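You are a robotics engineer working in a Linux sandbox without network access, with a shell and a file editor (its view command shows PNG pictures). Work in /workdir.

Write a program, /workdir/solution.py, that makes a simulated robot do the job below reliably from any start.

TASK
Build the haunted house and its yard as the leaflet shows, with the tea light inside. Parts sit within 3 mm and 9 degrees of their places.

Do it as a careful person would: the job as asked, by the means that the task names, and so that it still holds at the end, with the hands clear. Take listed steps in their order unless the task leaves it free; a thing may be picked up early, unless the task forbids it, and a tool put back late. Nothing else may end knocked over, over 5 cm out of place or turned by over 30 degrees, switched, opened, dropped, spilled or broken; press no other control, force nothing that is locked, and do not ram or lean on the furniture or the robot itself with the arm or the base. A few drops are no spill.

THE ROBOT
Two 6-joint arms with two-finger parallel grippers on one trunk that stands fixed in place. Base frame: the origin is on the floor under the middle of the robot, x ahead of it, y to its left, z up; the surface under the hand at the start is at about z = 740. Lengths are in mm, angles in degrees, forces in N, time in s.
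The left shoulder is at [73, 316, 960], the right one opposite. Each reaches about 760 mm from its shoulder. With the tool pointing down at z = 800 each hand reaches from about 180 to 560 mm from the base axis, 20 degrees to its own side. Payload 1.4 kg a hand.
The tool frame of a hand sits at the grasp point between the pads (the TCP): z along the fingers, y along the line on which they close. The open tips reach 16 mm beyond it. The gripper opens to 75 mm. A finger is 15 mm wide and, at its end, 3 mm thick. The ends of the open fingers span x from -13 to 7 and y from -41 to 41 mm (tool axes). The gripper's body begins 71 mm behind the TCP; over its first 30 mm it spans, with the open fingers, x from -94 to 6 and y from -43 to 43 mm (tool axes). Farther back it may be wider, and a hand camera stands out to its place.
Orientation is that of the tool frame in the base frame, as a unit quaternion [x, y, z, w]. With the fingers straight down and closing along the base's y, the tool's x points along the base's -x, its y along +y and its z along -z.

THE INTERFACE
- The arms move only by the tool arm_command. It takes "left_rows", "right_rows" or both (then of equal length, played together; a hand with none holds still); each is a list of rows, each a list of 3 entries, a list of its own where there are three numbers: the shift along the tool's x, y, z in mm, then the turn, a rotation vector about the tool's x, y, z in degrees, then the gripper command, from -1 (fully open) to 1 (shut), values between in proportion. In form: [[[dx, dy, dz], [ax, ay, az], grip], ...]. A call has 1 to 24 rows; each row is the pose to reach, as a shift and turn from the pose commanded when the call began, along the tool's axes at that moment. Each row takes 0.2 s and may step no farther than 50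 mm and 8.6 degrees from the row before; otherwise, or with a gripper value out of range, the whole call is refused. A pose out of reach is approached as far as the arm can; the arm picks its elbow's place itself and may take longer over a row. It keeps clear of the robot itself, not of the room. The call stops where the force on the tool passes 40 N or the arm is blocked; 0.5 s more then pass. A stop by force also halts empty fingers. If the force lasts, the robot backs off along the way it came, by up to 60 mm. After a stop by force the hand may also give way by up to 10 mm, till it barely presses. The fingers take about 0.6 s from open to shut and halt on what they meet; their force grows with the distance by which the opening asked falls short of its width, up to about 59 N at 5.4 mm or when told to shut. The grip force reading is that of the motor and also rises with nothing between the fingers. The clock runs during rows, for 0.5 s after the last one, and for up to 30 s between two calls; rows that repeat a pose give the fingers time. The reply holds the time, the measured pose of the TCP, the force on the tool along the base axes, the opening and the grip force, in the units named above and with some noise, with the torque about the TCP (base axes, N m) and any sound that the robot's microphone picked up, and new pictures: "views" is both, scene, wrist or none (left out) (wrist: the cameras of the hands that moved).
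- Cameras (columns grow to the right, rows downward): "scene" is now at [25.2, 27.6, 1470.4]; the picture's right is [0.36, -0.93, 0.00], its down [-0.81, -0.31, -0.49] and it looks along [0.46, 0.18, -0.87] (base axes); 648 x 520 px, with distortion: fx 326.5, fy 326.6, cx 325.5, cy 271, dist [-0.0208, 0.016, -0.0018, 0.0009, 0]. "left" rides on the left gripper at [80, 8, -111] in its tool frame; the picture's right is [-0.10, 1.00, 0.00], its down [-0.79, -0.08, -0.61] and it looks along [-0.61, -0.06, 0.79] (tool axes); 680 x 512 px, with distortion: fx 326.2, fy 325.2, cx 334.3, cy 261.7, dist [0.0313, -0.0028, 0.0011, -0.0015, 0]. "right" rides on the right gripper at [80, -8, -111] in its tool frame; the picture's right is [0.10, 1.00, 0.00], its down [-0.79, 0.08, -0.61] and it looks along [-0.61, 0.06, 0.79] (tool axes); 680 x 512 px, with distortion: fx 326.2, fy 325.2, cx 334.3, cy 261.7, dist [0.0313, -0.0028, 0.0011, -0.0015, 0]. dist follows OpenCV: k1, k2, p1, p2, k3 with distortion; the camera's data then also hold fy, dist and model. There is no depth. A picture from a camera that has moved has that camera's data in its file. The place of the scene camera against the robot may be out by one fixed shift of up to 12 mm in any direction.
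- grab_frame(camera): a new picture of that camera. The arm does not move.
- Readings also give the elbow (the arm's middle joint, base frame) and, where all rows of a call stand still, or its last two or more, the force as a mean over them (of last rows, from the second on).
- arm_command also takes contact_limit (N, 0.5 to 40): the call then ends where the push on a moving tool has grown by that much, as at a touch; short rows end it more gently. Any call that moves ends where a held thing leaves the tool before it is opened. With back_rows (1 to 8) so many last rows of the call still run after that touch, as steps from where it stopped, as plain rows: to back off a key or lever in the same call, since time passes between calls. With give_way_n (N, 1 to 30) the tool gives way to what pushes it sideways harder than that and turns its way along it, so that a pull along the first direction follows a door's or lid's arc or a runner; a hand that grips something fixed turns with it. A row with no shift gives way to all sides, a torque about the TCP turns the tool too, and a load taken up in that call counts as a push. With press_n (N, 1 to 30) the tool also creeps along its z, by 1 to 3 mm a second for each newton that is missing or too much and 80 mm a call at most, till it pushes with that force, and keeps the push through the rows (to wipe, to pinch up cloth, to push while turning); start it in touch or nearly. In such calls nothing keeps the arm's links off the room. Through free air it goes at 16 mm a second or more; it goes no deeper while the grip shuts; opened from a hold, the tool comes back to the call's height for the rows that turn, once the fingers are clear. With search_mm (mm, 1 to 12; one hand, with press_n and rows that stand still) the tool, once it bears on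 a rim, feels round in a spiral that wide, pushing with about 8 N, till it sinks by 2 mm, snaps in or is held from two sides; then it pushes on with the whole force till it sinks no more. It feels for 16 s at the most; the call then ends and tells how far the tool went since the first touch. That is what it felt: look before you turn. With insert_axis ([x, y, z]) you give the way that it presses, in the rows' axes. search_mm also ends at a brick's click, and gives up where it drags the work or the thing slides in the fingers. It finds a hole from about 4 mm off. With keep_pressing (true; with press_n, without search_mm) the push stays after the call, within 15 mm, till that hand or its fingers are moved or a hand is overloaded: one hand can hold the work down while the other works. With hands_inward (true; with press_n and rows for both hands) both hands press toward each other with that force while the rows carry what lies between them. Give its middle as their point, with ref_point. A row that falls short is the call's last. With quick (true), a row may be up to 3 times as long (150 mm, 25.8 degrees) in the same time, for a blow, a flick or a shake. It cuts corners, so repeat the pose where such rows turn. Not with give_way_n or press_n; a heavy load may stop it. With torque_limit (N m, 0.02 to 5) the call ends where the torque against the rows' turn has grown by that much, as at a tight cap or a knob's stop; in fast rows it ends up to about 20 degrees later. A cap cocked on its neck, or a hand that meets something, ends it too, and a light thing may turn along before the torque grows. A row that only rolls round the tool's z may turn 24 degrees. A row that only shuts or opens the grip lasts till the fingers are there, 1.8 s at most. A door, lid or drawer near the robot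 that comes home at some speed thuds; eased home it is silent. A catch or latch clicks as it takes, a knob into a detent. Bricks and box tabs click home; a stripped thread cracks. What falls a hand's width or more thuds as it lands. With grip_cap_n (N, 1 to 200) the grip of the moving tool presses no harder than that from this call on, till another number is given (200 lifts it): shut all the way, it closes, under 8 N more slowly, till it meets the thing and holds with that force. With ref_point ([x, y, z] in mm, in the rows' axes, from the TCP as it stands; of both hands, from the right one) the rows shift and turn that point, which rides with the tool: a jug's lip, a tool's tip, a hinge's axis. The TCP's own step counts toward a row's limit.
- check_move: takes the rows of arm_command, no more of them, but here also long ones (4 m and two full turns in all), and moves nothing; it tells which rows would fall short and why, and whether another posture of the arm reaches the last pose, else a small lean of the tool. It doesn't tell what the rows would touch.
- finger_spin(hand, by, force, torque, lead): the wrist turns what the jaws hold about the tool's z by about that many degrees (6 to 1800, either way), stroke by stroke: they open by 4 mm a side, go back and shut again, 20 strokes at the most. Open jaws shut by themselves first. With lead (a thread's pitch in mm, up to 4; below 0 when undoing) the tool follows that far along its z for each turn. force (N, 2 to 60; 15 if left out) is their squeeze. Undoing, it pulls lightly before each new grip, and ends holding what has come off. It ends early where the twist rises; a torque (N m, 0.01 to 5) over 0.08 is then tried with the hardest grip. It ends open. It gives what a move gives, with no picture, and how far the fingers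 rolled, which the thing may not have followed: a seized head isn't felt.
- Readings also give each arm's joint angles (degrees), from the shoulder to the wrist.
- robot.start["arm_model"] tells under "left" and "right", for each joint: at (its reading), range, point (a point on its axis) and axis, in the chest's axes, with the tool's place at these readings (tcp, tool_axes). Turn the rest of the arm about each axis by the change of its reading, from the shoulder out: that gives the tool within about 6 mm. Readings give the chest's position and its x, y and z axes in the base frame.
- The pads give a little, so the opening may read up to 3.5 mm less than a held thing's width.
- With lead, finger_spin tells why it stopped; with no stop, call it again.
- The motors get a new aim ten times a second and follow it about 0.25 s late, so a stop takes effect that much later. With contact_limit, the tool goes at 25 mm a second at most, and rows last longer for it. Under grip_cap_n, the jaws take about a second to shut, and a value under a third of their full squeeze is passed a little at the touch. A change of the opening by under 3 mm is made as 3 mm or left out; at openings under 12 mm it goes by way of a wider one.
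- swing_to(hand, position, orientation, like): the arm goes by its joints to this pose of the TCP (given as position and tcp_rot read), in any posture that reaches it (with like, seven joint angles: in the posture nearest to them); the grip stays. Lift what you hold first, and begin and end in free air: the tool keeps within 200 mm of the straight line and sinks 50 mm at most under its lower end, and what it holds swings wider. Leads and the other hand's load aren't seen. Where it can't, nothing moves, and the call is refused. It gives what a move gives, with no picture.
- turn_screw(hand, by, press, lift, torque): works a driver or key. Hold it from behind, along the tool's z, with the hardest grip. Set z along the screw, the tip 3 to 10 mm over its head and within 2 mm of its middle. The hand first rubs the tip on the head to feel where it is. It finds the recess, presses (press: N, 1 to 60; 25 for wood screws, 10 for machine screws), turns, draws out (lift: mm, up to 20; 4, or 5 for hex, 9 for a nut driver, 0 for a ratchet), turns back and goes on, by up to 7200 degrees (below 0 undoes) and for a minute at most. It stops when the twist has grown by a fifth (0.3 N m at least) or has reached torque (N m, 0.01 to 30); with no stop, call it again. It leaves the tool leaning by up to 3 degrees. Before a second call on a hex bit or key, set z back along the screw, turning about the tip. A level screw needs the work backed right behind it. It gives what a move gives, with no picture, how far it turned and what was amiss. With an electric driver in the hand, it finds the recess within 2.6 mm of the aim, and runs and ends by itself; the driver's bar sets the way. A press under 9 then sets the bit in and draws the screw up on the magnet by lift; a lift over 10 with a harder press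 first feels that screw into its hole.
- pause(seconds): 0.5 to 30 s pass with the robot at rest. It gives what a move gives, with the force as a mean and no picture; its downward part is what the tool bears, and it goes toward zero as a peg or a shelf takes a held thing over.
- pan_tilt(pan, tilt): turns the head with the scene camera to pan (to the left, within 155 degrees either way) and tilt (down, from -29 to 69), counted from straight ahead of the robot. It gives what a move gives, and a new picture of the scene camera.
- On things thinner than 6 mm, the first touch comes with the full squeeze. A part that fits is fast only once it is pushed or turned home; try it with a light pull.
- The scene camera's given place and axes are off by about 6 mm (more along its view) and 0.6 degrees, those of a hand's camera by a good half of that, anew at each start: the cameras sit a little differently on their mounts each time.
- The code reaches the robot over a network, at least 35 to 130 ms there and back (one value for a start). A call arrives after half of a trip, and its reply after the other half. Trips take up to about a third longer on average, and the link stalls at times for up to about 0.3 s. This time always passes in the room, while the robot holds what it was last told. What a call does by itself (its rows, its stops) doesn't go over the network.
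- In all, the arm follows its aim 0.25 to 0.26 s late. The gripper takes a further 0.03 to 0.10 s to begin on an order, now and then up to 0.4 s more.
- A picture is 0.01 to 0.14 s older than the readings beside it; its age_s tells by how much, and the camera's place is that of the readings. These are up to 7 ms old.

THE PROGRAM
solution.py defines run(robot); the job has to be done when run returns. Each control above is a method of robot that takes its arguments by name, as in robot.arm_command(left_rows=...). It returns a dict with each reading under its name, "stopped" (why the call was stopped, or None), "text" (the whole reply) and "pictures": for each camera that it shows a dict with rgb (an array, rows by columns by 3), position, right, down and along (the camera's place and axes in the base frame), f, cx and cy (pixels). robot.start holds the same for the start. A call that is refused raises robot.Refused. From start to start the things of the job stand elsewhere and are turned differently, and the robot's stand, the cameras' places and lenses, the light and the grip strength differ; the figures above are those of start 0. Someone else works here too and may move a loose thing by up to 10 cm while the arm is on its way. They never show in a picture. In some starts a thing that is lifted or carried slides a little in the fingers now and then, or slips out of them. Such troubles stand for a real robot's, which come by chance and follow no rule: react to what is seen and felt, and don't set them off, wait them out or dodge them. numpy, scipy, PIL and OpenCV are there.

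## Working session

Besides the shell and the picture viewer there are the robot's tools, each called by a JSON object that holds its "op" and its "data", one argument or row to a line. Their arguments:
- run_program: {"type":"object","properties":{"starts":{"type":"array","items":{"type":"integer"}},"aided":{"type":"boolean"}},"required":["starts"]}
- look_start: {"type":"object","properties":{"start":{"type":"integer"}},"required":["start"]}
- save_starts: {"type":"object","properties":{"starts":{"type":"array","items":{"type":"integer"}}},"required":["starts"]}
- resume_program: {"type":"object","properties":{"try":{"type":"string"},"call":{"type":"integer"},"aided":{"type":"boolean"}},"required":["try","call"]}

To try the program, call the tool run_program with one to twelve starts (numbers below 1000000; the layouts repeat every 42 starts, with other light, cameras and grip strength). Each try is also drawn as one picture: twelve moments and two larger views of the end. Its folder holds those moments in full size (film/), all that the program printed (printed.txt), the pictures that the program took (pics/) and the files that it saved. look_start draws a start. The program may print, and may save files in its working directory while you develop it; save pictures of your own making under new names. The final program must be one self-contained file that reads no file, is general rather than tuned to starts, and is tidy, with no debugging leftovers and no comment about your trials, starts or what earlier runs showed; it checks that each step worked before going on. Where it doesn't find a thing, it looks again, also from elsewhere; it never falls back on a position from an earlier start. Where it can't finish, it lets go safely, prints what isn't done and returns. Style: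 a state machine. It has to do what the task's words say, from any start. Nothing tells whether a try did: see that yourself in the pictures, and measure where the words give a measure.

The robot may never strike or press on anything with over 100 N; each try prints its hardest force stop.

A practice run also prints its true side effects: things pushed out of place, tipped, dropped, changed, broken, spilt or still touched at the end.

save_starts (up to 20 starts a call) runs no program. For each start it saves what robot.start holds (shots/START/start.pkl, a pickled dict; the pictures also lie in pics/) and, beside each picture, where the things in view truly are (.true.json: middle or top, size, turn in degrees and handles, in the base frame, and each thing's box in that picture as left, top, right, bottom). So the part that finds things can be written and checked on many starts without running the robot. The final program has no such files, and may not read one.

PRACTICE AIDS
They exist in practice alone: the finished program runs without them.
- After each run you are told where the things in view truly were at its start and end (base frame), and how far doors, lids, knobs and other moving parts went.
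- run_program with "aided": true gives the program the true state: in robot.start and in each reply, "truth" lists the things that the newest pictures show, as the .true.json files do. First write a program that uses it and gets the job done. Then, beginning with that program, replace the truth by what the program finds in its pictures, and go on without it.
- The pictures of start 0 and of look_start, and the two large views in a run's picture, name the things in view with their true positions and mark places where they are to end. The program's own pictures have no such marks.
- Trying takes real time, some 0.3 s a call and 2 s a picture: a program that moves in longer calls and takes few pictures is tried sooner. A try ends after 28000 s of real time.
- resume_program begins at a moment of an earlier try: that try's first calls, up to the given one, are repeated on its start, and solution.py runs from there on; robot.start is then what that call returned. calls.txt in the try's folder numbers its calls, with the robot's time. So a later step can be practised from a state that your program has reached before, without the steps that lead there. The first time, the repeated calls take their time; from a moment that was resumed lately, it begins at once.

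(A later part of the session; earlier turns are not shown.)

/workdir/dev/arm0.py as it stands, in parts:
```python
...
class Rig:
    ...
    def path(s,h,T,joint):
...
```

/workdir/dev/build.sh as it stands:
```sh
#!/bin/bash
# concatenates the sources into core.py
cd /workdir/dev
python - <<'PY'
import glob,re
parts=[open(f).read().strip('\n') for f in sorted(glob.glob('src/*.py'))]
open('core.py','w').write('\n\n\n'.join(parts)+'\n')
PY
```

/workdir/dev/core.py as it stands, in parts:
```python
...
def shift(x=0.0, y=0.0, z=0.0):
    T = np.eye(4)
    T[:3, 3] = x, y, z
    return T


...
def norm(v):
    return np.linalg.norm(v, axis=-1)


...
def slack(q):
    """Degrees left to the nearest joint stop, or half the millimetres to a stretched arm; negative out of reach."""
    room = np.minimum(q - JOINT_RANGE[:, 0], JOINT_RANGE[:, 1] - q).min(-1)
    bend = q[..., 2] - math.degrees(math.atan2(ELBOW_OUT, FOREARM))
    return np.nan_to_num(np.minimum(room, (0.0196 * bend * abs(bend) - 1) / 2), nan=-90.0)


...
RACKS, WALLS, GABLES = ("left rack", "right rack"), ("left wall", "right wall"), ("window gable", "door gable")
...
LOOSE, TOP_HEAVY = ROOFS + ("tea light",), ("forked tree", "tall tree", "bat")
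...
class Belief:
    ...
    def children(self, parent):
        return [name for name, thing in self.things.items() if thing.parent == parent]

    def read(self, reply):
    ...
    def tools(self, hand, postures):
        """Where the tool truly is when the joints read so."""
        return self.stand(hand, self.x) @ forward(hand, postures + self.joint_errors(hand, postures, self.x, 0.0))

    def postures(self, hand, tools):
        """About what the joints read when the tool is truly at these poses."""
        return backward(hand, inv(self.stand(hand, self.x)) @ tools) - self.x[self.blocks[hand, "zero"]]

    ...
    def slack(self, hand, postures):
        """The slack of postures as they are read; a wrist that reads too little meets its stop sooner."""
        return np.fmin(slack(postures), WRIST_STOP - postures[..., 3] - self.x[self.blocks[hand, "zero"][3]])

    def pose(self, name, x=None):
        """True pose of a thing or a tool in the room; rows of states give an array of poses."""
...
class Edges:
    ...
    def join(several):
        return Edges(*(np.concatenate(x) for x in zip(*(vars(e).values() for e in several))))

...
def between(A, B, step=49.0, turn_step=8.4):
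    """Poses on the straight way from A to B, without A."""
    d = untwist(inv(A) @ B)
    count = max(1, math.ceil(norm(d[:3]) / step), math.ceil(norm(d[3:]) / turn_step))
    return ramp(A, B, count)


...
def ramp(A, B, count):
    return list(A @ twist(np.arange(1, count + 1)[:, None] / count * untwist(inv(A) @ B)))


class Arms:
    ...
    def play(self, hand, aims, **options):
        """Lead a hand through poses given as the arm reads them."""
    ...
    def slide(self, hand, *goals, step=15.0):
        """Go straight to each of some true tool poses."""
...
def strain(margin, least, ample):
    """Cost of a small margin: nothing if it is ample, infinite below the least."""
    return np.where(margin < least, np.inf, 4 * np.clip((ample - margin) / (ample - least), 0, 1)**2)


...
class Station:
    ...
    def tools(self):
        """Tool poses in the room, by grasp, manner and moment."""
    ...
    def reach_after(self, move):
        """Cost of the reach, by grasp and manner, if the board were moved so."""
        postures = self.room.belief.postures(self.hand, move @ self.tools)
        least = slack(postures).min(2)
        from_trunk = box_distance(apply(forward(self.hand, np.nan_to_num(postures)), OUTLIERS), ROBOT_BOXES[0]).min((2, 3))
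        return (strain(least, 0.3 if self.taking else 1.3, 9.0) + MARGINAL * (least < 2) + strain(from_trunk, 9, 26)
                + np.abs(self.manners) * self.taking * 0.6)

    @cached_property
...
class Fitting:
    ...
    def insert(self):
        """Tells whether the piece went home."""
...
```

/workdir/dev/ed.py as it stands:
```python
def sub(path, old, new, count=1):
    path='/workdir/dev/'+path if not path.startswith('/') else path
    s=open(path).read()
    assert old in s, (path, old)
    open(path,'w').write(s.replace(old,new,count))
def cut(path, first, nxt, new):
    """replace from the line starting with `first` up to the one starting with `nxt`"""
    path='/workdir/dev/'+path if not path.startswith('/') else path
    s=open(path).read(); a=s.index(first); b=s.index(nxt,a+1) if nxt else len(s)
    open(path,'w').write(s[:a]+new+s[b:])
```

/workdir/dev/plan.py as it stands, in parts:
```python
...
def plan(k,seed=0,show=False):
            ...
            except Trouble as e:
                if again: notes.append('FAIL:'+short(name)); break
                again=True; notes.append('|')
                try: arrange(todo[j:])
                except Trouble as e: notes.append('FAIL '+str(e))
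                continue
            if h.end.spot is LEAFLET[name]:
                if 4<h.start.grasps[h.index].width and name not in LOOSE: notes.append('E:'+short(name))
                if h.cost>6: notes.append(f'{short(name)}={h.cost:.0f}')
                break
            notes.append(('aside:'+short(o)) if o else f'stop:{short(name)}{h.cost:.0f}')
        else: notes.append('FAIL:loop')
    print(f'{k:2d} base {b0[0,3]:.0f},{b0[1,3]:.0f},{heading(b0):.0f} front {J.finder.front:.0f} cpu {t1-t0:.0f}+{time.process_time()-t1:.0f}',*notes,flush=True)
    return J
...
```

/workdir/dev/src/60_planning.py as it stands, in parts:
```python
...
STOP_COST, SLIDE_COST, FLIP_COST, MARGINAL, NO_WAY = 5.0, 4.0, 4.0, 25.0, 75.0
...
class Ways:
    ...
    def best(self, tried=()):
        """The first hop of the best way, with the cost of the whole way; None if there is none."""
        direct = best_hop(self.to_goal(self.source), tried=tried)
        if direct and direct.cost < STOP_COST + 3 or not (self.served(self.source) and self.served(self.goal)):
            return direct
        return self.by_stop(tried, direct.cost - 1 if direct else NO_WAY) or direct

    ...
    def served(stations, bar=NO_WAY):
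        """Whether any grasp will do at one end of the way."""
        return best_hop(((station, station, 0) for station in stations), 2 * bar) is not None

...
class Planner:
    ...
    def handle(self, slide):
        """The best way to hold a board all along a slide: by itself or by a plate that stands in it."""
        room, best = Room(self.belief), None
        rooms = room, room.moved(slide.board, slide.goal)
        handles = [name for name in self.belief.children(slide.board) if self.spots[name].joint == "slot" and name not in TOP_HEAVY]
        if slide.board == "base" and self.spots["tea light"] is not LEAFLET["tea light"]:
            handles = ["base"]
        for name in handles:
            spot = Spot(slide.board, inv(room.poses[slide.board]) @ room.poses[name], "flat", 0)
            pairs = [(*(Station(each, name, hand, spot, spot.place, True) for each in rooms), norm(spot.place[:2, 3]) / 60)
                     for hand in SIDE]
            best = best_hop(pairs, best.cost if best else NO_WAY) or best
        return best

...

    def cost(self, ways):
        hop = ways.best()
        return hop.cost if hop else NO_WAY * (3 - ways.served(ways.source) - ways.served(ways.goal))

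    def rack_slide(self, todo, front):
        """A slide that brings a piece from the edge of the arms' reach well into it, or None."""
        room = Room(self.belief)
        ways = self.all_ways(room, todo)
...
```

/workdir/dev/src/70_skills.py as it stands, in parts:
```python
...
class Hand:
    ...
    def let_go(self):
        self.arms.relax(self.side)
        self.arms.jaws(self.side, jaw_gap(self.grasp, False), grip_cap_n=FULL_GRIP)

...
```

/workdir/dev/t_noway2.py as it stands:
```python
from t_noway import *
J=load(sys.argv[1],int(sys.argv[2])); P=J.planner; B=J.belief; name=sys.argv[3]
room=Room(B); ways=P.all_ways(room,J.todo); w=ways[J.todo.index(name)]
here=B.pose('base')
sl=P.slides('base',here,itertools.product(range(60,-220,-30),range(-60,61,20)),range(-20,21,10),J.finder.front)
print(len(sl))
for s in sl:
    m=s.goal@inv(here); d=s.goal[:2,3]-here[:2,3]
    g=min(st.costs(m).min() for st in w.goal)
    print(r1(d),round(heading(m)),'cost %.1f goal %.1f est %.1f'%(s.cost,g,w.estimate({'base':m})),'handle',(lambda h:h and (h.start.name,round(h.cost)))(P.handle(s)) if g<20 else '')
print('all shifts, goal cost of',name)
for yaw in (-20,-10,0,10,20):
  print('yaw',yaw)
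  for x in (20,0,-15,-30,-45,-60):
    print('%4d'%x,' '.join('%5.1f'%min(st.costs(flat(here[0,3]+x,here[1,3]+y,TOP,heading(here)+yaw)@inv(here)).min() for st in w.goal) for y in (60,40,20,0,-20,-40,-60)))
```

```bash
cd /workdir/dev; cat src/70_skills.py
```

```text
# --------------------------------------------------------------------------
# Skills: taking hold, measuring what is held, fitting it, letting go
# --------------------------------------------------------------------------

IN_FINGERS = np.array([0.7, 0.2, 0.7, 0.3, 0.7, 0.3])  # doubt about a held piece, in the tool's axes
SLIPS = np.array([1.0, 0, 1.0, 0, 1.5, 0])  # how it may slide there
SEATED, LAID = [0.3, 0.3, 0.15, 0.6, 0.2, 0.4], [1.5, 1.5, 0.3, 0.3, 0.3, 1.5]
NUDGED = np.array([1.0, 1.0, 0, 0, 0, 0.5])
FLEX, PAD_GIVE = [0.1, 0.15, 0.2, 0.6, 0.6, 0.5], [0.5, 0.3, 0.5, 1.0, 0.7, 0.7]  # under a push, unseen by the motors
LANDING = np.array([0, -2.0])  # where a leading edge is set down: along its joint, and across it toward the far wall
SLIP_ON_SLOPE, SUNK = 2.4, -1.5  # how far it slips downhill as it lands; how deep it is once it has hooked in
SOFT_GRIP, FULL_GRIP, MOST_STALLS = 25, 200, 8


def rubbing(phase, force):
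    """A sideways force that goes round a figure of eight once while the phase goes from 0 to 1."""
    return force * np.array([0.6 * math.sin(4 * math.pi * phase), math.sin(2 * math.pi * phase), 0])


class Hand:
    """One hand at work on one thing."""

    def __init__(self, finder, side, name, grasp):
        self.finder, self.belief, self.arms, self.eyes = finder, finder.belief, finder.arms, finder.eyes
        self.side, self.name, self.grasp = side, name, grasp
        self.watched_from = []  # the directions from which the other hand has looked at the held piece

    def holds(self):
        return self.belief.things[self.name].parent == self.side

    def grips(self):
        return abs(self.belief.arms[self.side].opening + 1 - self.grasp.width) < 1.8 + 0.07 * self.grasp.width

    def check_grip(self):
        if not self.grips():
            raise Trouble(f"the {self.name} is not between the fingers")

    def tool_for(self, pose):
        """Where the tool is when the held piece is at this pose."""
        return pose @ inv(self.belief.local(self.name))

    def ways_out(self, tool, axis, lean):
        """The ways in reach from a grasp to free air, along the fingers and then up: cost, lack of room and poses."""
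        room, opening = Room(self.belief), (1 - self.arms.grips[self.side]) * FULL_OPENING / 2
        for back, up in itertools.product((0, 18, BACK_OFF, 45, 60, 85), (0, 25, 50, 80, 110)):
            corner = tool @ shift(z=-back) @ turn(axis, lean)
            way = [corner, shift(z=up) @ corner]
            postures = self.belief.postures(self.side, np.array([drawn_in(self.side, pose, 3) for pose in way]))
            spare, stretch = self.belief.slack(self.side, postures).min(), max(0.0, EASY_ELBOW + 4 - postures[:, 2].min())
            if back + up > 30 and spare > 0:
                passed = np.array(between(tool, corner, 12) + between(*way, 12))
                free = room.clearance(self.side, passed, opening, alone=True)
                lack = stretch + 1.5 * max(0.0, 18 - free[-1]) + 6 * max(0.0, 2.5 - spare)
                effort = math.hypot(back, up) / 8 + 1.2 * up / 50 + abs(lean) * (0.6 if back else 3)
                yield effort + lack - 5 * min(free.min(), 4), lack, way

    def way_out(self, tool):
        """The best of them; the hand leans on its way only where room or reach is lacking."""
        ways = list(self.ways_out(tool, 0, 0))
        for angle in (4, 9):
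            if not ways or min(ways, key=lambda entry: entry[0])[1] > 3:
                ways += [way for axis in (0, 1) for lean in (angle, -angle) for way in self.ways_out(tool, axis, lean)]
        if not ways:
            raise NoRoute(f"no way to or from the {self.name}")
        return min(ways, key=lambda entry: entry[0])[2]

    @property
    def carrier(self):
        """The board that the thing stands in, or the loose thing itself."""
        return self.belief.things[self.name].parent or self.name

    def sight(self):
        """Find the thing and its board in the hand's own picture; gives the carrier's fit."""
        picture = self.eyes.take(self.side)
        self.eyes.fingers(picture)
        if self.carrier in LOOSE:
            self.finder.boards_in(picture)
        fit = self.eyes.find(picture, self.carrier, LOOSE_MOVES if self.carrier in LOOSE else BOARD_MOVES, without=self.name)
        if fit and self.carrier != self.name:
            (self.eyes.find if self.name in LOOSE else self.eyes.find_standing)(picture, self.name)
        return fit

    def take_hold(self, lean):
        def grip():
            return self.belief.pose(self.name) @ turn(0, lean) @ self.grasp.pose

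        self.arms.set_opening(self.side, jaw_gap(self.grasp, True))
        planned = grip()
        corner, start = self.way_out(planned)
        self.arms.go(self.side, start, [corner, planned])
        if not self.sight():
            raise Missing(self.carrier)
        if gap(planned, grip())[0] > 12:
            raise Trouble(f"the {self.name} has moved")
        in_line, corner, planned = grip() @ inv(planned) @ np.array([start, corner, planned])
        with suppress(NoRoute):
            self.arms.settle(self.side, in_line, (9.0, 2.0, 9.0), tries=2)
        self.arms.slide(self.side, corner, planned)
        fit = self.sight()
        if fit is not None and fit.share < 0.35 or gap(planned, grip())[0] > 9:
            self.arms.slide(self.side, corner, start)
            raise Missing(self.carrier)
        if gap(self.belief.pose(self.side), grip())[0] < 18:
            self.arms.settle(self.side, grip(), (2.0, 0.9, 2.0))
        if gap(self.belief.pose(self.side), grip())[0] > 10:
            self.arms.slide(self.side, corner, start)
            raise Trouble(f"the hand is held up at the {self.name}")
        self.arms.jaws(self.side, 0, grip_cap_n=SOFT_GRIP if self.name == "tea light" else FULL_GRIP)
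        self.check_grip()

    def attach(self):
        """The pads have centred the piece and set it square between them."""
        off = untwist(inv(self.belief.pose(self.side)) @ self.belief.pose(self.name) @ self.grasp.pose)
        self.belief.put(self.name, self.side, twist(off * (1, 0, 1, 0, 1, 0)) @ inv(self.grasp.pose), [0] * 6)
        self.belief.loosen(self.name, IN_FINGERS, self.grasp.pose)

    def board_stays(self, board):
        fit = self.eyes.thing(self.eyes.take(self.side), board)
        return fit is None or fit.share > 0.45

    def draw_out(self, spot, depth):
        """Lift the piece straight out of its joint, rocking it if it binds. Tells whether it came; else it is put back."""
        start, piece = self.belief.pose(self.side), self.belief.pose(self.name)
        up = (self.belief.pose(spot.board) @ spot.place)[:3, 2] if spot.board else np.array([0, 0, 1.0])

        def rise(height):
            self.arms.slide(self.side, shift(*height * up) @ start, step=6)
            self.check_grip()
            return (self.belief.pose(self.side) - start)[:3, 3] @ up

        for sideways in (0, 0.8, 1.5):
            if sideways:
                self.arms.play(self.side, [self.arms.bearing(
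                    self.side, shift(*part * depth * up) @ start, piece[:3, :3] @ rubbing(2 * part, sideways) + 1.5 * up,
                    piece[:3, 3]) for part in np.linspace(0, 1, 24)])
            short = depth + HOVER - rise(depth + HOVER)
            doubtful = spot.joint == "slot" and depth > 5 and short > 1.5
            if spot.joint == "flat" or short < 5.3 and (not doubtful or self.board_stays(spot.board)):
                return True
            if rise(0) > 4.5:  # it had come out, and now stands on the board
                rise(depth + HOVER)
                return True
        return False

    def get_clear(self, spot):
        """Lift the piece off a joint, if it is still at it."""
        if spot.board:
            x, y, z = (inv(self.belief.pose(spot.board) @ spot.place) @ self.belief.pose(self.name))[:3, 3]
            if math.hypot(x, y) < 15 and z < spot.stroke + 6:
                self.draw_out(spot, spot.stroke - z)

    def set_down(self):
        """Lower the piece onto whatever is under it, and let go."""
        tools = np.array([shift(z=-depth) @ self.belief.pose(self.side) for depth in range(0, 400, 4)])
        self.arms.slide(self.side, tools[np.argmax(Room(self.belief).clearance(self.side, tools) < 2)])
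        self.let_go()
        self.belief.attach(self.name, None, LAID)
        self.withdraw()

    def let_go(self):
        self.arms.relax(self.side)
        self.arms.jaws(self.side, jaw_gap(self.grasp, False), grip_cap_n=FULL_GRIP)

    def withdraw(self):
        self.arms.slide(self.side, *self.way_out(self.belief.pose(self.side)), step=12)

    def leave(self, spot, pose):
        """Let go of the piece, which sits at a spot, and draw the hand back."""
        self.let_go()
        if spot.joint == "flat":
            pose = self.belief.pose(self.name)
            self.belief.put(self.name, None, flat(*pose[:2, 3], TOP, heading(pose)), LAID)
        else:
            self.belief.put(self.name, spot.board, pose, SEATED)
        self.withdraw()

    def drag(self, board, goal):
        """Slide a board over the table."""
        here, riders = self.belief.pose(board), Room(self.belief).lying_on(board)
        hold, pull = inv(here) @ self.belief.pose(self.side), unit(goal[:3, 3] - here[:3, 3])
        force = (2.0 if board == "base" else 4.0) * pull + (0, 0, 0.7)
        self.arms.play(self.side, [self.arms.bearing(self.side, pose @ hold, force, pose[:3, 3])
                                   for pose in [here] + between(here, goal, 10, 2.5)])
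        self.let_go()
        moved = self.belief.pose(self.side) @ inv(hold)
        self.belief.put(board, None, flat(*moved[:2, 3], TOP, heading(moved)), [2.5, 2.5, 0.1, 0.05, 0.05, 1.5])
        for name in riders:
            self.belief.put(name, None, self.belief.pose(board) @ inv(here) @ self.belief.pose(name), LOOSE_MOVES)
        self.withdraw()


class Fitting:
    """A held piece is fitted at a spot, watched by the other hand's camera."""

    def __init__(self, hand, spot, pose, manner):
        self.hand, self.spot, self.pose, self.manner = hand, spot, pose, manner
        self.belief, self.arms, self.eyes = hand.belief, hand.arms, hand.eyes
        self.side, self.name, self.watcher = hand.side, hand.name, None
        self.edge, self.draw, self.lean = hooking(spot.joint, manner) if manner else (np.zeros(3), 1, 0.0)
        self.aim = (LANDING + (SLIP_ON_SLOPE * pose[2, 0], 0)) * bool(manner)

    def seat(self):
        """Where the piece is to end; a cross-lap follows the pieces that it goes onto."""
        belief, mouth, offset = self.belief, self.pose @ shift(z=self.spot.stroke), np.zeros(3)
        for mate in self.spot.mates:
            moved = inv(mouth) @ belief.local(mate) @ inv(belief.things[mate].nominal) @ mouth
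            offset[:2] += np.clip(moved[:2, 3], -2.5, 2.5) / len(self.spot.mates)
        if self.name == "bat":  # a push on the ridge's outer end would lever it up
            offset[1] += 0.8 * self.pose[1, 1]
        return belief.pose(self.spot.board) @ self.pose @ shift(*offset)

    def state(self):
        """The piece's offsets and turns from its seat."""
        return untwist(inv(self.seat()) @ self.belief.pose(self.name))

    def tool(self, relative):
        return self.hand.tool_for(self.seat() @ relative)

    def leaning(self, along, across, height, lean=90.0):
        """The piece's pose with its leading edge so far from the joint's mouth."""
        return shift(z=self.spot.stroke) @ leaning(self.edge, np.clip(self.lean, -lean, lean), (along, across * self.draw, height))

    def leading(self, state):
        """How far the leading edge is from the joint's mouth."""
        return (apply(twist(state), [self.edge])[0] - self.edge - (0, 0, self.spot.stroke)) * (1, self.draw, 1)

    def engaged(self):
        """Whether the piece is so deep in a cross-lap that it might take its mates along if it were drawn out."""
        state = self.state()
        return self.spot.joint == "lap" and state[2] < self.spot.stroke / 2 - 3 and norm(state[:2]) < 9

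    def push(self, relative, press, sideways=(0, 0, 0), point=(0, 0, 0), way=(0, 0, 0)):
        """The command that holds the piece at a pose and has it push; on a slope, it presses more downward than inward."""
        seat = self.seat()
        force = seat[:3, :3] @ sideways - press * unit(seat[:3, 2] + (0, 0, 1))
        return self.arms.bearing(self.side, self.tool(relative), force, apply(seat @ relative, [point])[0], seat[:3, :3] @ way)

    def bear(self, across, press, pull, way):
        """The command under which the leading edge, so far across from where it is, presses and pulls on its way."""
        axes = self.seat()[:3, :3] * (1, self.draw, 1)
        move = shift(*across * axes[:, 1])
        return self.arms.bearing(self.side, move @ self.belief.pose(self.side), axes @ (0, pull, -press),
                                 apply(move @ self.belief.pose(self.name), [self.edge])[0], axes @ way)

    def arrive(self):
        self.arms.go(self.side, self.tool(self.leaning(*self.aim, HOVER)), [self.tool(np.eye(4))])
        self.hand.check_grip()

    def post_watcher(self):
        """The other hand goes where it sees the piece's face and the board from a new side, clear of all that is to come."""
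        def direction(tool):
            return unit((tool @ camera_mount(other))[:3, 3] - middle)

        other, piece, seated = OTHER[self.side], self.belief.pose(self.name), self.tool(np.eye(4))
        busy = np.array([self.belief.pose(self.side), seated, seated @ shift(z=-60), shift(z=70) @ seated])
        middle = apply(np.array([piece, self.seat()]), SKINS[kind_of(self.name)]).mean((0, 1))
        views = self.eyes.best_views(other, middle, [self.name, self.name, self.spot.board], (160, 360),
                                     facing=None if self.name in LOOSE else piece[:3, 1])
        views.sort(key=lambda view: any(direction(view) @ old > 0.96 for old in self.hand.watched_from))
        self.watcher = None
        for view in views[:8]:
            if Room(self.belief).suppose(other, view).from_other_arm(self.side, busy).min() > 10:
                try:
                    self.arms.travel(other, self.arms.posture_for(other, view))
                    self.watcher = other
                    self.hand.watched_from.append(direction(view))
                    return
                except NoRoute:
                    continue

    def look(self):
        """Pictures of the piece and its joint; tells by how many cameras the board and the piece were seen."""
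        seen = Counter()
        for camera in filter(None, (self.watcher, self.side)):
            picture = self.eyes.take(camera)
            slips = 6 * SLIPS if camera == self.watcher or self.name in ROOFS else None
            seen["board"] += bool(self.eyes.find(picture, self.spot.board, BOARD_MOVES))
            for mate in self.spot.mates:
                self.eyes.find(picture, mate)
            seen[camera] += bool(self.eyes.find(picture, self.name, slips, self.hand.grasp.pose))
        return seen

    def measure(self, from_elsewhere):
        """Make sure of where the piece sits in the fingers and where its joint is."""
        self.belief.loosen(self.name, SLIPS, self.hand.grasp.pose)
        self.belief.loosen(self.spot.board, NUDGED)
        for attempt in range(3):
            if attempt or from_elsewhere or self.watcher is None:
                self.post_watcher()
            seen = self.look()
            if seen["board"] and (seen[self.watcher] or seen[self.side] and (attempt or self.name in LOOSE)):
                return
        if not seen["board"]:
            raise Missing(self.spot.board)

    def glance(self):
        """The state as the cameras show it while the piece is pressed, and arm and pads have given a little."""
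        belief, board = self.belief, self.spot.board
        pictures = [self.eyes.take(camera) for camera in (self.watcher, self.side) if camera]
        belief.loosen(board, 0.7 * NUDGED)
        for picture in pictures[:-1]:
            self.eyes.find(picture, board, BOARD_MOVES)
        unstrained = belief.x.copy(), belief.P.copy()
        belief.loosen((self.side, "wobble"), FLEX)
        belief.loosen(self.name, PAD_GIVE, self.hand.grasp.pose)
        self.eyes.find(pictures[-1], board)
        for picture in pictures:
            self.eyes.find(picture, self.name, 6 * SLIPS if picture.camera == self.watcher else None, self.hand.grasp.pose)
        state = self.state()
        belief.x, belief.P = unstrained
        return state

    def hover(self, relative, tolerance):
        self.arms.slide(self.side, self.tool(relative))
        self.arms.settle(self.side, self.tool(relative), tolerance, self.belief.local(self.name) @ shift(*self.edge), 3)

    def follow(self, *legs):
        """Go through commands, each reached in its number of rows. They may lie beyond the arm's reach."""
        aims = [self.arms.aims[self.side]]
        for aim, rows in legs:
            aims += ramp(aims[-1], aim, rows)
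        with suppress(NoRoute):
            self.arms.play(self.side, aims[1:])
        self.hand.check_grip()

    def wiggle(self, relative, press, sideways):
        """Press, and rub round."""
        self.follow(*((self.push(relative @ turn(2, 0.9 * math.cos(6 * math.pi * phase)), press, rubbing(phase, sideways)), 1)
                      for phase in np.linspace(0, 1, 13)))

    def sweep(self, height, first):
        """Slide the piece's foot to and fro across its slot, first so far, under a light press."""
        self.follow(*((self.push(shift(0, way, height), press, (0, 1.7 * way, 0), way=(0, 3 * way, -1)), rows)
                      for way, press, rows in ((0, 1.3, 2), (first, 1.3, 5), (-first, 1.3, 9), (0, self.press, 4))))

    def land(self):
        """Set the leading edge down in the joint's mouth; gives its height. If it misses, lift it and aim off."""
        dipped = -0.6 if self.spot.joint == "slot" else SUNK
        for highest in (1.5, 1.5, 2.5, 2.5):
            self.hover(self.leaning(*self.aim, 3.5), (1.3, 1.3, 2.0))
            self.arms.slide(self.side, self.tool(self.leaning(*self.aim, -2.7)), step=2.5)
            along, across, height = self.leading(self.glance())
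            landed = abs(along) < 1.45 and -3.7 < across < -0.3 and height < highest
            if landed or height < dipped and abs(along) < 2.0 and across < 1.2:
                return height
            lag = self.leading(self.state())[:2] - self.aim
            self.aim = np.clip(self.aim - 0.75 * ((along, across) - LANDING - 0.4 * lag), LANDING - 4.5, LANDING + 4.5)
        return None

    def hook(self, height):
        """Draw the leading edge, lightly pressed, against the joint's far wall; tells whether it has caught there."""
        down, onward = (0, 0, -3), (0, 3, 1.5)
        for pull in (1.2, 2.0, 2.8):
            if height < SUNK:
                break
            before, drawn = self.leading(self.state())[2], self.bear(2.5, 1.1, pull, onward)
            self.follow((self.bear(0, 1.2, 0, down), 2), (drawn, 4), (drawn, 1), (self.bear(2.5, 2.6, pull / 2, down), 3))
            along, across, height = (0, 0, -3) if self.leading(self.state())[2] < before - 2.2 else self.leading(self.glance())
            if abs(along) > 2.7 or across > 3:
                return False
            if self.spot.joint == "slot" and across > -1.1:  # a slot is too narrow for a leaning edge to sink far
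                return across < 1.5
        return height < SUNK

    def right(self):
        """Turn the piece upright about its leading edge."""
        pull = np.array([0, 1.3 * self.draw, 0])
        self.follow((self.push(self.leaning(0, 0.3, -2.5), 2.2, pull, self.edge), 2),
                    (self.push(self.leaning(0, 0.3, -4, 3.0), 2.7, pull / 2, self.edge), 6), (self.push(np.eye(4), self.press), 4))

    def lower(self):
        """Lower the piece in short steps; where it is held up, centre it anew, or rub it in."""
        stroke, stalls = self.spot.stroke, 0
        if not self.engaged():
            self.hover(shift(z=stroke + 4), (0.9, 0.7, 2.5))
        while self.state()[2] > 1.5:
            wanted = max(self.state()[2] - 9, -2.0)
            self.arms.slide(self.side, self.tool(shift(z=wanted)), step=5)
            self.hand.check_grip()
            _, across, height = self.state()[:3]
            if height < 1.5 or height < wanted + 3.5 and abs(across) < 3.2:
                continue
            stalls, (_, across, seen) = stalls + 1, self.glance()[:3]
            if seen < 1.6 or stalls > MOST_STALLS:
                return seen < 1.6
            if self.name in GABLES and seen < TAB + 2.5 and stalls % 2:
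                self.sweep(height, -math.copysign(0.85 + 0.15 * stalls, across))
            elif seen < stroke - 4 and (seen < TAB + 2.5 and abs(across) < 2.5 or stalls % 3 == 0):
                self.wiggle(shift(z=height), self.press, 0.3 * self.press + 0.35 * min(stalls, 4))
            else:
                eased = shift(z=height + np.clip(abs(across), 3, 6))
                self.hover(eased, 9.0)
                self.belief.loosen(self.spot.board, NUDGED)
                self.look()
                self.hover(eased, (0.6, 0.6, 2.5))
        return True

    @property
    def press(self):
        return 1.5 if self.name == "bat" else 2.8

    def press_home(self):
        """Rub the piece down till it is seen to be home."""
        highest, widest = {"recess": (5.5, 4.0), "flat": (3.0, 8.0)}.get(self.spot.joint, (1.6, 3.0))
        for sideways in (0.4, 0.6, 0):
            seen = self.glance()
            missed = self.manner and seen[2] > self.spot.stroke - 1 and (self.spot.joint != "slot" or norm(seen[:2]) > 1.8)
            if seen[2] < highest or not sideways or missed:
                return seen[2] < highest and norm(seen[:2]) < widest
            self.wiggle(np.eye(4), self.press, sideways * self.press)

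    def insert(self):
        """Tells whether the piece went home."""
        if self.spot.joint == "flat":
            self.arms.slide(self.side, self.tool(np.eye(4)), step=5)
            self.follow((self.push(np.eye(4), self.press), 4))
        elif self.manner:
            height = self.land()
            if height is None or not self.hook(height):
                return False
            self.right()
        elif not self.lower():
            return False
        return self.press_home()

    def back_out(self):
        """Take the piece off its joint, upright and centred so that it does not bind; tells whether it came.

        Deep in a cross-lap it is only eased.
        """
        height = self.state()[2]
        if self.engaged():
            self.arms.slide(self.side, self.tool(shift(z=height + 2)))
            return True
        if height < self.spot.stroke - 2.5:
            self.arms.slide(self.side, self.tool(shift(z=height)))
        if not self.hand.draw_out(self.spot, max(self.spot.stroke - self.state()[2], -9)):
            return False
        self.arms.slide(self.side, self.tool(self.leaning(*self.aim, HOVER)))
        return True
```

```bash
cd /workdir/dev; awk '/#37 ARRANGE/,/#49 EXAMINE/' /workdir/runs/049_start677/log.txt | grep -v "^ *[0-9.]* #[0-9]*  *(" | grep -v "  at " | cut -c1-150
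```

```text
  72.6 #37 ARRANGE tea light cpu 23
  96.9 #38     l travel<go rows 23 lag [-0.4 1.7 -4.9] w 65.6 F [0.8 -1.2 0.8] 
  96.9 #39       l fingers: ok sh 0.90 am 83 su 0 d [-0.0 -0.0 0.1 -0.0 -0.0 -0.0]
  96.9 #39       l base: ok sh 0.75 am 303 su 7 d [-1.6 -0.5 0.4 0.0 0.2 0.1]
  98.3 #40     l slide<settle rows 2 lag [2.4 1.7 -2.4] w 65.6 F [-0.1 0.7 0.8] 
 100.1 #41     l slide<take_hold rows 6 lag [2.1 2.1 -3.4] w 65.6 F [3.8 -3.1 -1.2] 
 100.1 #42       l fingers: ok sh 0.78 am 72 su 0 d [-0.0 0.0 0.1 0.0 -0.0 0.0]
 100.1 #42       l base: ok sh 0.72 am 247 su 14 d [-0.4 1.5 -0.3 0.2 0.0 -0.1]
 101.6 #43     l slide<settle rows 2 lag [0.6 1.5 -1.7] w 65.6 F [-5.5 3.7 0.1] 
 102.7 #44     l jaws<take_hold rows 2 lag [0.5 1.9 -1.7] w 47.7 F [2.2 -1.1 0.3] 
 104.9 #45     l drag<arrange rows 8 lag [-19.6 -1.3 -0.2] w 47.7 F [6.5 -2.2 -0.2] 
 105.9 #46     l relax<let_go rows 2 lag [-2.5 -1.1 0.3] w 47.7 F [5.4 -3.2 -1.7] 
 107.0 #47     l jaws<let_go rows 2 lag [-1.6 -0.3 0.4] w 57.6 F [-1.0 0.8 -0.7] 
 109.2 #48     l slide<withdraw rows 7 lag [0.1 -0.5 2.5] w 57.6 F [-0.8 0.6 -0.7] 
 109.2 #49       l fingers: ok sh 0.80 am 74 su 0 d [0.0 0.0 -0.0 0.0 -0.0 0.0]
 109.2 #49       l base: ok sh 0.80 am 336 su 2 d [-1.8 -0.0 0.3 0.1 0.0 -1.2]
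 109.2 #49 EXAMINE tea light cpu 43
```

```bash
cd /workdir/runs; for d in 02[2-9]_* 03*_* 04*_*; do f=$d/printed.txt; [ -f $f ] && grep -H "base is not where\|no way" $f | sed 's/\/printed.txt//' ; done | cut -c1-100 | head -50; echo; for d in 03[5-9]_* 04*_*; do f=$d/log.txt; [ -f $f ] && grep -H "  hop " $f | awk -v d=$d '{for(i=1;i<=NF;i++) if($i=="cost" && $(i+1)>20) print}' | sed 's/\/log.txt//' | cut -c1-120; done | head -40
```

```text
022_start126:880 fit: the base is not where it was
022_start137:625 pick: the base is not where it was
022_start137:639 pick: the base is not where it was
022_start140:636 pick: the base is not where it was
022_start150:94 arrange: the base is not where it was
022_start159:399 plan: no way to move the left roof board
022_start159:399 plan: no way to move the left roof board
022_start159:399 plan: no way to move the left roof board
022_start159:399 plan: no way to move the left roof board
022_start159:399 plan: no way to move the left roof board
022_start159:399 plan: no way to move the left roof board
022_start159:399 plan: no way to move the left roof board
022_start159:399 plan: no way to move the left roof board
022_start159:399 plan: no way to move the right roof board
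022_start159:458 plan: no way to move the right roof board
022_start159:458 plan: no way to move the right roof board
022_start159:458 plan: no way to move the right roof board
022_start159:458 plan: no way to move the right roof board
022_start159:458 plan: no way to move the right roof board
022_start159:458 plan: no way to move the right roof board
022_start159:458 plan: no way to move the right roof board
024_start191:574 fit: the base is not where it was
024_start191:694 fit: the base is not where it was
024_start194:296 fit: the base is not where it was
024_start194:349 fit: the base is not where it was
024_start194:388 fit: the base is not where it was
024_start194:426 fit: the base is not where it was
024_start194:476 fit: the base is not where it was
024_start194:514 fit: the base is not where it was
024_start194:557 fit: the base is not where it was
024_start194:590 fit: the base is not where it was
024_start194:627 fit: the base is not where it was
024_start194:665 fit: the base is not where it was
024_start194:706 fit: the base is not where it was
024_start194:752 fit: the base is not where it was
024_start194:786 fit: the base is not where it was
024_start196:1766 plan: no way to move the right gravestone
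024_start196:1766 plan: no way to move the right gravestone
024_start196:1766 plan: no way to move the right gravestone
024_start196:1766 plan: no way to move the right gravestone
024_start196:1766 plan: no way to move the right gravestone
024_start196:1766 plan: no way to move the pumpkin
024_start196:1766 plan: no way to move the pumpkin
024_start196:1766 plan: no way to move the pumpkin
024_start196:1766 plan: no way to move the pumpkin
024_start196:1766 plan: no way to move the pumpkin
024_start196:1766 plan: no way to move the pumpkin
024_start196:1766 plan: no way to move the pumpkin
024_start196:1766 plan: no way to move the pumpkin
024_start196:1939 plan: no way to move the left fence

035_start438:  89.2 #34   hop tea light right grasp 6 cost 20.2 to stop base [-55.0 -62.0]
036_start480:  99.2 #37   hop tea light right grasp 6 cost 20.2 to stop base [-55.0 -62.0]
037_start522:  50.9 #26   hop tea light right grasp 6 cost 20.2 to stop base [-55.0 -62.0]
041_start549:  87.9 #37   hop tea light right grasp 16 cost 20.4 to stop base [55.0 -62.0]
041_start564:  48.3 #26   hop tea light right grasp 6 cost 20.2 to stop base [-55.0 -62.0]
047_start635: 404.5 #248   hop left roof board right grasp 29 cost 38.2 to stop right rack [38.0 -62.0]
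047_start635: 437.1 #269   hop left roof board left grasp 0 cost 31.3 to place
047_start648: 100.1 #39   hop tea light right grasp 6 cost 20.2 to stop base [-55.0 -62.0]
049_start690: 197.6 #78   hop tea light right grasp 27 cost 20.2 to stop base [-55.0 -62.0]
```

```bash
cd /workdir/dev; cat src/50_moving.py
```

```text
# --------------------------------------------------------------------------
# Moving the arms
# --------------------------------------------------------------------------

STICTION = np.array([0.09, 0.42, 0.22, 0.2, 0.1, 0.3])  # how far each joint trails its command while it moves
STIFFNESS = np.array([80, 80, 80, 12, 10, 10]) * 1000 * math.pi / 180  # N mm per degree


class Trouble(Exception):
    """A step did not go as it should."""


class NoRoute(Trouble):
    """An arm cannot get there; it has touched nothing."""


def between(A, B, step=49.0, turn_step=8.4):
    """Poses on the straight way from A to B, without A."""
    d = untwist(inv(A) @ B)
    count = max(1, math.ceil(norm(d[:3]) / step), math.ceil(norm(d[3:]) / turn_step))
    return ramp(A, B, count)


def lead(move):
    """What the joints' commands must be ahead by, against their friction, for a move of the joints."""
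    return STICTION * np.clip(move / 0.08, -1, 1)


def ramp(A, B, count):
    return list(A @ twist(np.arange(1, count + 1)[:, None] / count * untwist(inv(A) @ B)))


class Arms:
    def __init__(self, robot, belief, rng):
        self.robot, self.belief, self.rng = robot, belief, rng
        belief.read(robot.start)
        self.aims = {hand: arm.reading for hand, arm in belief.arms.items()}
        self.grips, self.adrift = dict.fromkeys(SIDE, -1.0), dict.fromkeys(SIDE, False)

    def play(self, hand, aims, **options):
        """Lead a hand through poses given as the arm reads them."""
        aims = [pose for A, B in zip([self.aims[hand], *aims], aims) for pose in between(A, B)]
        for first in range(0, len(aims), 24):
            some = aims[first:first + 24]
            steps = untwist(inv(self.aims[hand]) @ np.array(some))
            rows = [[step[:3].tolist(), step[3:].tolist(), self.grips[hand]] for step in steps]
            reply = self.robot.arm_command(**{hand + "_rows": rows}, **options)
            self.belief.read(reply)
            short = next((reply[key] for key in reply if "reach" in key), None)
            self.aims[hand] = some[-1]
            if short or reply["stopped"]:
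                self.anchor(hand)
            if short:
                raise NoRoute(f"the {hand} arm fell short: {short}")
            if reply["stopped"]:
                raise Trouble(f"the {hand} arm stopped: {reply['stopped']}")

    def anchor(self, hand):
        """A call that ends early leaves the commanded pose unknown: command the pose at which the arm stands."""
        joints = np.clip(self.belief.arms[hand].joints, JOINT_RANGE[:, 0] + 1, JOINT_RANGE[:, 1] - 1)
        aim = self.aims[hand] = forward(hand, joints)
        self.adrift[hand] = True
        with suppress(self.robot.Refused):
            reply = self.robot.swing_to(hand=hand, position=aim[:3, 3].tolist(), like=np.insert(joints, 2, 0).tolist(),
                                        orientation=Rotation.from_matrix(aim[:3, :3]).as_quat().tolist())
            self.belief.read(reply)
            self.adrift[hand] = bool(reply["stopped"])

    def set_opening(self, hand, opening):
        """The jaws go to this opening with the hand's next move."""
        self.grips[hand] = 1 - 2 * opening / FULL_OPENING

    def jaws(self, hand, opening, **options):
        self.set_opening(hand, opening)
        self.play(hand, [self.aims[hand]] * 2, **options)

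    def posture_for(self, hand, goal):
        """The posture for a true tool pose, or for one a little short of it where the arm is at its limits."""
        for short in range(10):
            posture = self.belief.posture(hand, drawn_in(hand, goal, short))
            if posture[2] > LEAST_ELBOW and (self.belief.slack(hand, posture) if short < 4 else slack(posture)) > -1:
                return posture
        raise NoRoute(f"a pose is out of the {hand} arm's reach")

    def travel(self, hand, posture, insist=False, step=45.0):
        """Go to a posture round all obstacles; if it insists, also by a narrow way."""
        room = Room(self.belief)
        room.openings[hand] = max(room.openings[hand], (1 - self.grips[hand]) * FULL_OPENING / 2)
        route = room.route(hand, posture, self.rng) or insist and room.route(hand, posture, self.rng, 4.0)
        if not route:
            raise NoRoute(f"no free way for the {hand} arm")
        aims, last = [], posture_of(hand, self.aims[hand])
        for q in route:
            fine = forward(hand, last + np.linspace(0, 1, 41)[:, None] * (q - last))
            distances, angles = gap(fine[:-1], fine[1:])
            along = np.r_[0, np.cumsum(np.maximum(distances / step, angles / 7.5))]
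            parts = np.interp(np.linspace(0, along[-1], math.ceil(along[-1]) + 2)[1:], along, np.linspace(0, 1, 41))
            aims += list(forward(hand, last + parts[:, None] * (q - last)))
            aims.append(aims[-1])
            last = q
        self.play(hand, aims)
        if self.adrift[hand]:
            self.anchor(hand)

    def park(self, hand, posture=PARKED):
        if abs(self.belief.arms[hand].joints - posture).max() > 3:
            self.travel(hand, posture, posture is PARKED)

    def park_both(self):
        """One arm may be in the other's way, so each gets a second turn."""
        for hand in SIDE:
            with suppress(NoRoute):
                self.park(hand)
        for hand in SIDE:
            self.park(hand)

    def go(self, hand, goal, then=()):
        """Travel to a true tool pose. The other arm makes way for it, and for the poses that follow."""
        posture, other = self.posture_for(hand, goal), OTHER[hand]
        for aside in (self.belief.arms[other].joints, HOME, PARKED):
            room = Room(self.belief).suppose(other, self.belief.tools(other, aside))
            if aside is PARKED or room.from_other_arm(hand, np.array([goal, *then])).min() > 22:
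                try:
                    self.park(other, aside)
                    return self.travel(hand, posture, aside is PARKED)
                except NoRoute:
                    if aside is PARKED:
                        raise

    def slide(self, hand, *goals, step=15.0):
        """Go straight to each of some true tool poses."""
        aims, last = [], posture_of(hand, self.belief.arms[hand].reading)
        for goal in goals:
            wanted = self.posture_for(hand, goal)
            start, end = forward(hand, np.array([last, wanted]) + lead(wanted - last))
            aims += [start] + between(start, end, step, 3.0)
            last = wanted
        self.play(hand, aims)

    def settle(self, hand, goal, tolerance, frame=np.eye(4), tries=4):
        """Correct the tool's pose until a frame that rides on it is where it should be."""
        for _ in range(tries):
            if (abs(untwist(inv(goal @ frame) @ self.belief.pose(hand) @ frame)[:3]) < tolerance).all():
                return
            self.slide(hand, goal)

    def bearing(self, hand, goal, force, point, way=(0, 0, 0)):
        """The command under which the tool, at a true pose and about to move a short way, exerts a force at a point."""
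        wanted = self.posture_for(hand, goal)
        moved = apply(forward(hand, wanted + np.vstack([np.zeros(6), 0.01 * np.eye(6)])), apply(inv(goal), [point]))[:, 0]
        torques = (moved[1:] - moved[0]) @ force / math.radians(0.01)
        return forward(hand, wanted + lead(self.posture_for(hand, shift(*way) @ goal) - wanted) + torques / STIFFNESS)

    def relax(self, hand):
        """Stop pushing, and stay where the arm is."""
        self.play(hand, ramp(self.aims[hand], self.belief.arms[hand].reading, 2))
```

```bash
cd /workdir/dev; cp -r src src_bak_049; cat > /tmp/e1.py <<'E'
from ed import sub
sub('src/60_planning.py','''        handles = [name for name in self.belief.children(slide.board) if self.spots[name].joint == "slot" and name not in TOP_HEAVY]
''','''        handles = [name for name in self.belief.children(slide.board)
                   if name in GABLES or self.spots[name].joint == "slot" and name not in TOP_HEAVY]
''')
sub('src/60_planning.py','''    def cost(self, ways):
        hop = ways.best()
        return hop.cost if hop else NO_WAY * (3 - ways.served(ways.source) - ways.served(ways.goal))
''','''    def cost(self, ways):
        """A way at the very edge of the reach counts almost as none: the least nudge to a board may close it."""
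        hop = ways.best()
        if hop is None:
            return NO_WAY * (3 - ways.served(ways.source) - ways.served(ways.goal))
        return min(hop.cost + MARGINAL * (hop.cost > MARGINAL), NO_WAY)
''')
sub('src/70_skills.py','''                                   for pose in [here] + between(here, goal, 10, 2.5)])
        self.let_go()
''','''                                   for pose in [here] + between(here, goal, 10, 2.5)])
        short = (goal @ hold - self.belief.pose(self.side))[:2, 3]
        if 4 < norm(short) < 20:
            with suppress(NoRoute):
                self.arms.play(self.side, ramp(self.arms.aims[self.side], shift(*short) @ self.arms.aims[self.side], 3))
        self.let_go()
''')
E
PYTHONPATH=. python3 /tmp/e1.py && ./build.sh && python3 t_noway2.py 049_start677 242 "left roof board" | grep "handle ." | cut -c1-110; python3 t_noway2.py 049_start677 50 "left roof board" | grep "handle ." | cut -c1-110; grep -h "drag<" /workdir/runs/04[279]_*/log.txt | awk '{print $3,$8,$9,$10,$12}' | tr '\n' ';' | cut -c1-1800
```

```text
[0.0 20.0] -20 cost 18.0 goal 0.0 est 2.0 handle None
[0.0 20.0] -10 cost 17.5 goal 0.9 est 2.9 handle None
[0.0 20.0] 0 cost 17.0 goal 1.0 est 3.0 handle None
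[-30.0 0.0] -10 cost 19.6 goal 0.0 est 2.0 handle None
[-30.0 0.0] 0 cost 19.1 goal 0.0 est 2.0 handle None
[-30.0 20.0] -20 cost 20.2 goal 0.0 est 2.0 handle None
[-30.0 20.0] -10 cost 19.7 goal 0.0 est 2.0 handle None
[-30.0 20.0] 0 cost 19.3 goal 0.0 est 2.0 handle None
[-30.0 40.0] -10 cost 20.0 goal 0.0 est 2.0 handle None
[0.0 20.0] -20 cost 18.0 goal 0.0 est 2.0 handle ('base', 2)
[0.0 20.0] -10 cost 17.5 goal 0.8 est 2.9 handle ('base', 2)
[0.0 20.0] 0 cost 17.0 goal 0.9 est 2.9 handle ('base', 2)
[0.0 40.0] -10 cost 17.8 goal 0.0 est 2.0 handle ('base', 2)
[-30.0 0.0] -10 cost 19.6 goal 0.0 est 2.0 handle ('base', 2)
[-30.0 0.0] 0 cost 19.1 goal 0.0 est 2.0 handle ('base', 2)
[-30.0 20.0] -20 cost 20.2 goal 0.0 est 2.0 handle ('base', 2)
[-30.0 20.0] -10 cost 19.7 goal 0.0 est 2.0 handle ('base', 2)
[-30.0 20.0] 0 cost 19.2 goal 0.0 est 2.0 handle ('base', 2)
[-30.0 40.0] -10 cost 20.0 goal 0.0 est 2.0 handle ('base', 2)
l [-15.6 1.6 -4.6] 58.5;l [-23.9 -5.1 -2.3] 3.0;l [-20.6 -2.4 0.5] 48.1;l [-21.0 -1.8 -2.2] 58.9;l [-20.5 1.8 -0.1] 47.9;l [-10.9 7.5 0.2] 58.9;r [-18.8 2.5 -2.1] 3.1;l [-14.8 2.4 -0.3] 59.0;l [-17.9 -4.3 -4.2] 3.2;l [-18.4 -3.0 -3.6] 58.8;r [-12.5 -2.6 -0.2] 58.9;l [-15.3 -1.8 -4.6] 58.9;l [-15.8 -3.6 -5.6] 58.4;l [-24.2 -4.5 -2.0] 3.2;l [-19.6 -1.3 -0.2] 47.7;l [-14.0 0.6 -2.0] 58.5;l [-13.8 2.9 -0.6] 48.0;r [-25.1 7.3 -3.6] 3.0;l [-15.5 3.9 -1.2] 59.0;l [-18.3 -3.7 -4.7] 3.1;l [-15.4 -2.1 -4.0] 58.6;r [-16.2 -2.0 -1.9] 59.0;l [-13.5 -0.8 -4.0] 58.7;
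```

```bash
cd /workdir/dev; cat load.py build.sh; head -30 fake.py | cut -c1-200; ls lay | head -3; ls lay | wc -l
```

```text
import glob, sys, pickle, time
sys.path.insert(0,'/workdir/dev')
from core import *
import core
np.set_printoptions(precision=2,suppress=True,linewidth=170)
from mont import *
def draw(pic,T,edges,im=None,k=2,col=(0,255,0)):
    if im is None: im=cv2.resize(np.uint8(np.clip(pic.rgb,0,255)),None,fx=k,fy=k,interpolation=cv2.INTER_CUBIC)
    px=pic.project(apply(T,edges.points))
    for (u,v),kn in zip(px,edges.known):
        u,v=int(round((u+.5)*k-.5)),int(round((v+.5)*k-.5))
        if 0<=u<im.shape[1]-1 and 0<=v<im.shape[0]-1: im[v:v+k,u:u+k]=col if kn else (0,200,255)
    return im
def orth(pic,T,x0,x1,y0,y1,res,z=0,tick=10):
    X,Y=np.meshgrid(np.arange(x0,x1+1e-6,res),np.arange(y1,y0-1e-6,-res))
    uv=pic.project(apply(T,np.c_[X.ravel(),Y.ravel(),np.full(X.size,z)])).reshape(X.shape+(2,)).astype(np.float32)
    im=np.uint8(np.clip(cv2.remap(pic.rgb,uv[...,0],uv[...,1],cv2.INTER_CUBIC),0,255))
    if tick:
        for x in range(int(np.ceil(x0/tick))*tick,int(x1)+1,tick): im[::5,min(int(round((x-x0)/res)),im.shape[1]-1)]=(255,0,0) if x==0 else (0,160,255)
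        for y in range(int(np.ceil(y0/tick))*tick,int(y1)+1,tick): im[min(int(round((y1-y)/res)),im.shape[0]-1),::5]=(255,0,0) if y==0 else (0,160,255)
    return im
def true_frames(t):
    """rack and base poses from a truth list"""
    by=lambda n:[np.array(x['centre'][:2]) for x in t if x['name']==n]
    out={'base':flat(*t[0]['centre'][:2],752,t[0]['yaw'])}
    names={'left rack':[('left wall',1),('right wall',2),('window gable',3),('door gable',4),('ridge',5),('bat',6),('forked tree',7),('tall tree',8)],
           'right rack':[('left gravestone',9),('right gravestone',10),('ghost',11),('pumpkin',12),('left fence',13),('right fence',14)]}
    for r,l in names.items():
        a=np.array([complex(*STOCK[n].place[:2,3]) for n,i in l]); b=np.array([complex(*t[i]['centre'][:2]) for n,i in l])
        w=((a-a.mean()).conj()*(b-b.mean())).sum(); w/=abs(w); o=b.mean()-w*a.mean()
        out[r]=flat(o.real,o.imag,752,math.degrees(np.angle(w)))
    x=t[15]; out['roof']=flat(*x['centre'][:2],753,x['yaw'])@shift(-4.9)
    return out
def true_start(k):
    import json
    return json.load(open(f'/workdir/shots/{k}/pics/000_scene.true.json'))['things']
def load_pic(path):
    import json
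    from PIL import Image
    d={k:np.array(v) if isinstance(v,list) else v for k,v in json.load(open(path[:-4]+'.json')).items()}
    d['rgb']=np.array(Image.open(path)); return Picture(path[:-4].split('_')[-1],d)
#!/bin/bash
# concatenates the sources into core.py
cd /workdir/dev
python - <<'PY'
import glob,re
parts=[open(f).read().strip('\n') for f in sorted(glob.glob('src/*.py'))]
open('core.py','w').write('\n\n\n'.join(parts)+'\n')
PY
"""offline stand-in for the robot: kinematics only, eyes answer from the truth"""
import os; os.environ['OMP_NUM_THREADS']='1'; os.environ['OPENBLAS_NUM_THREADS']='1'
from load import *
cv2.setNumThreads(1)
class Refused(Exception): pass
class Fake:
    Refused=Refused
    def __init__(s,k,seed=0):
        s.start=pickle.load(open(f'/workdir/shots/{k}/start.pkl','rb')); s.rng=np.random.default_rng(k+100*seed)
        W=s.W=Belief(); W.read(s.start); W.x=np.sqrt(np.diag(W.P))*np.clip(s.rng.normal(size=len(W.x)),-2,2)
        for h in SIDE: W.x[W.blocks[h,'wobble']]=0
        F,rel=pickle.load(open(f'/workdir/dev/lay/{k}.pkl','rb'))
        if k in (23,40): rel=pickle.load(open('/workdir/dev/lay/0.pkl','rb'))[1]
        for n in BOARDS: W.put(n,None,F[n],[0]*6)
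        for n,sp in STOCK.items(): W.put(n,sp.board,sp.place,[0]*6)
        for n in LOOSE:
            T=F['right rack']@rel[n]; W.put(n,None,flat(*T[:2,3],752,heading(T)),[0]*6)
        s.cmd={h:W.arms[h].reading for h in SIDE}; s.t=0; s.calls=0; s.pics=0; s.held={h:None for h in SIDE}; s.job=None; s.hits={}; s.events=[]
    def reply(s):
        r={'stopped':None,'t':s.t}
        for h,a in s.W.arms.items():
            r|={h+'_position':a.reading[:3,3],h+'_tcp_rot':Rotation.from_matrix(a.reading[:3,:3]).as_quat(),h+'_joint angles':np.insert(a.joints,2,0),h+'_grip_width':a.opening,h+'_contact_force':[0,0,
        return r
    def place(s,h,T):
        q=backward(h,T)
        if slack(q)<-1.5: return False
        s.W.arms[h].reading,s.W.arms[h].joints=T,q; return True
    def arm_command(s,left_rows=None,right_rows=None,**o):
        h,rows=('left',left_rows) if left_rows else ('right',right_rows); W=s.W; c0=s.cmd[h]; a=W.arms[h]; last=c0; extra={}
        assert 1<=len(rows)<=24
0.pkl
1.pkl
10.pkl
42
```

```bash
cd /workdir/dev; cat > /tmp/e2.py <<'E'
from ed import sub
sub('src/60_planning.py','''        handles = [name for name in self.belief.children(slide.board)
                   if name in GABLES or self.spots[name].joint == "slot" and name not in TOP_HEAVY]
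''','''        handles = [name for name in self.belief.children(slide.board) if self.spots[name].joint == "slot" and name not in TOP_HEAVY]
''')
sub('src/60_planning.py','''        return (strain(least, 0.3 if self.taking else 1.3, 9.0) + MARGINAL * (least < 2) + strain(from_trunk, 9, 26)
                + np.abs(self.manners) * self.taking * 0.6)
''','''        marginal = least < 2 if self.taking else np.clip((3.5 - least) / 1.5, 0, 1)
        return (strain(least, 0.3 if self.taking else 1.3, 9.0) + MARGINAL * marginal + strain(from_trunk, 9, 26)
                + np.abs(self.manners) * self.taking * 0.6)
''')
sub('load.py',"sys.path.insert(0,'/workdir/dev')","import os; sys.path.insert(0,'/workdir/dev'); sys.path.insert(0,os.environ.get('CORE','/workdir/dev'))")
sub('plan.py',"""                if h.cost>6: notes""","""                sk=slack(B.postures(h.end.hand,h.end.tools[h.index])).min(1).max()
                if sk<4.5: notes.append(f'<{short(name)} slack {sk:.1f}>')
                if h.cost>6: notes""")
E
PYTHONPATH=. python3 /tmp/e2.py && ./build.sh; mkdir -p /tmp/old; python3 - <<'E'
import glob
parts=[open(f).read().strip('\n') for f in sorted(glob.glob('/workdir/dev/src_bak_049/*.py'))]
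open('/tmp/old/core.py','w').write('\n\n\n'.join(parts)+'\n')
E
(CORE=/tmp/old timeout 560 python3 plan.py $(seq 0 41) > /tmp/plan_old.txt 2>&1 &) ; timeout 560 python3 plan.py $(seq 0 41) > /tmp/plan_new.txt 2>&1; wc -l /tmp/plan_old.txt /tmp/plan_new.txt
```

```text
  27 /tmp/plan_old.txt
  26 /tmp/plan_new.txt
  53 total
```

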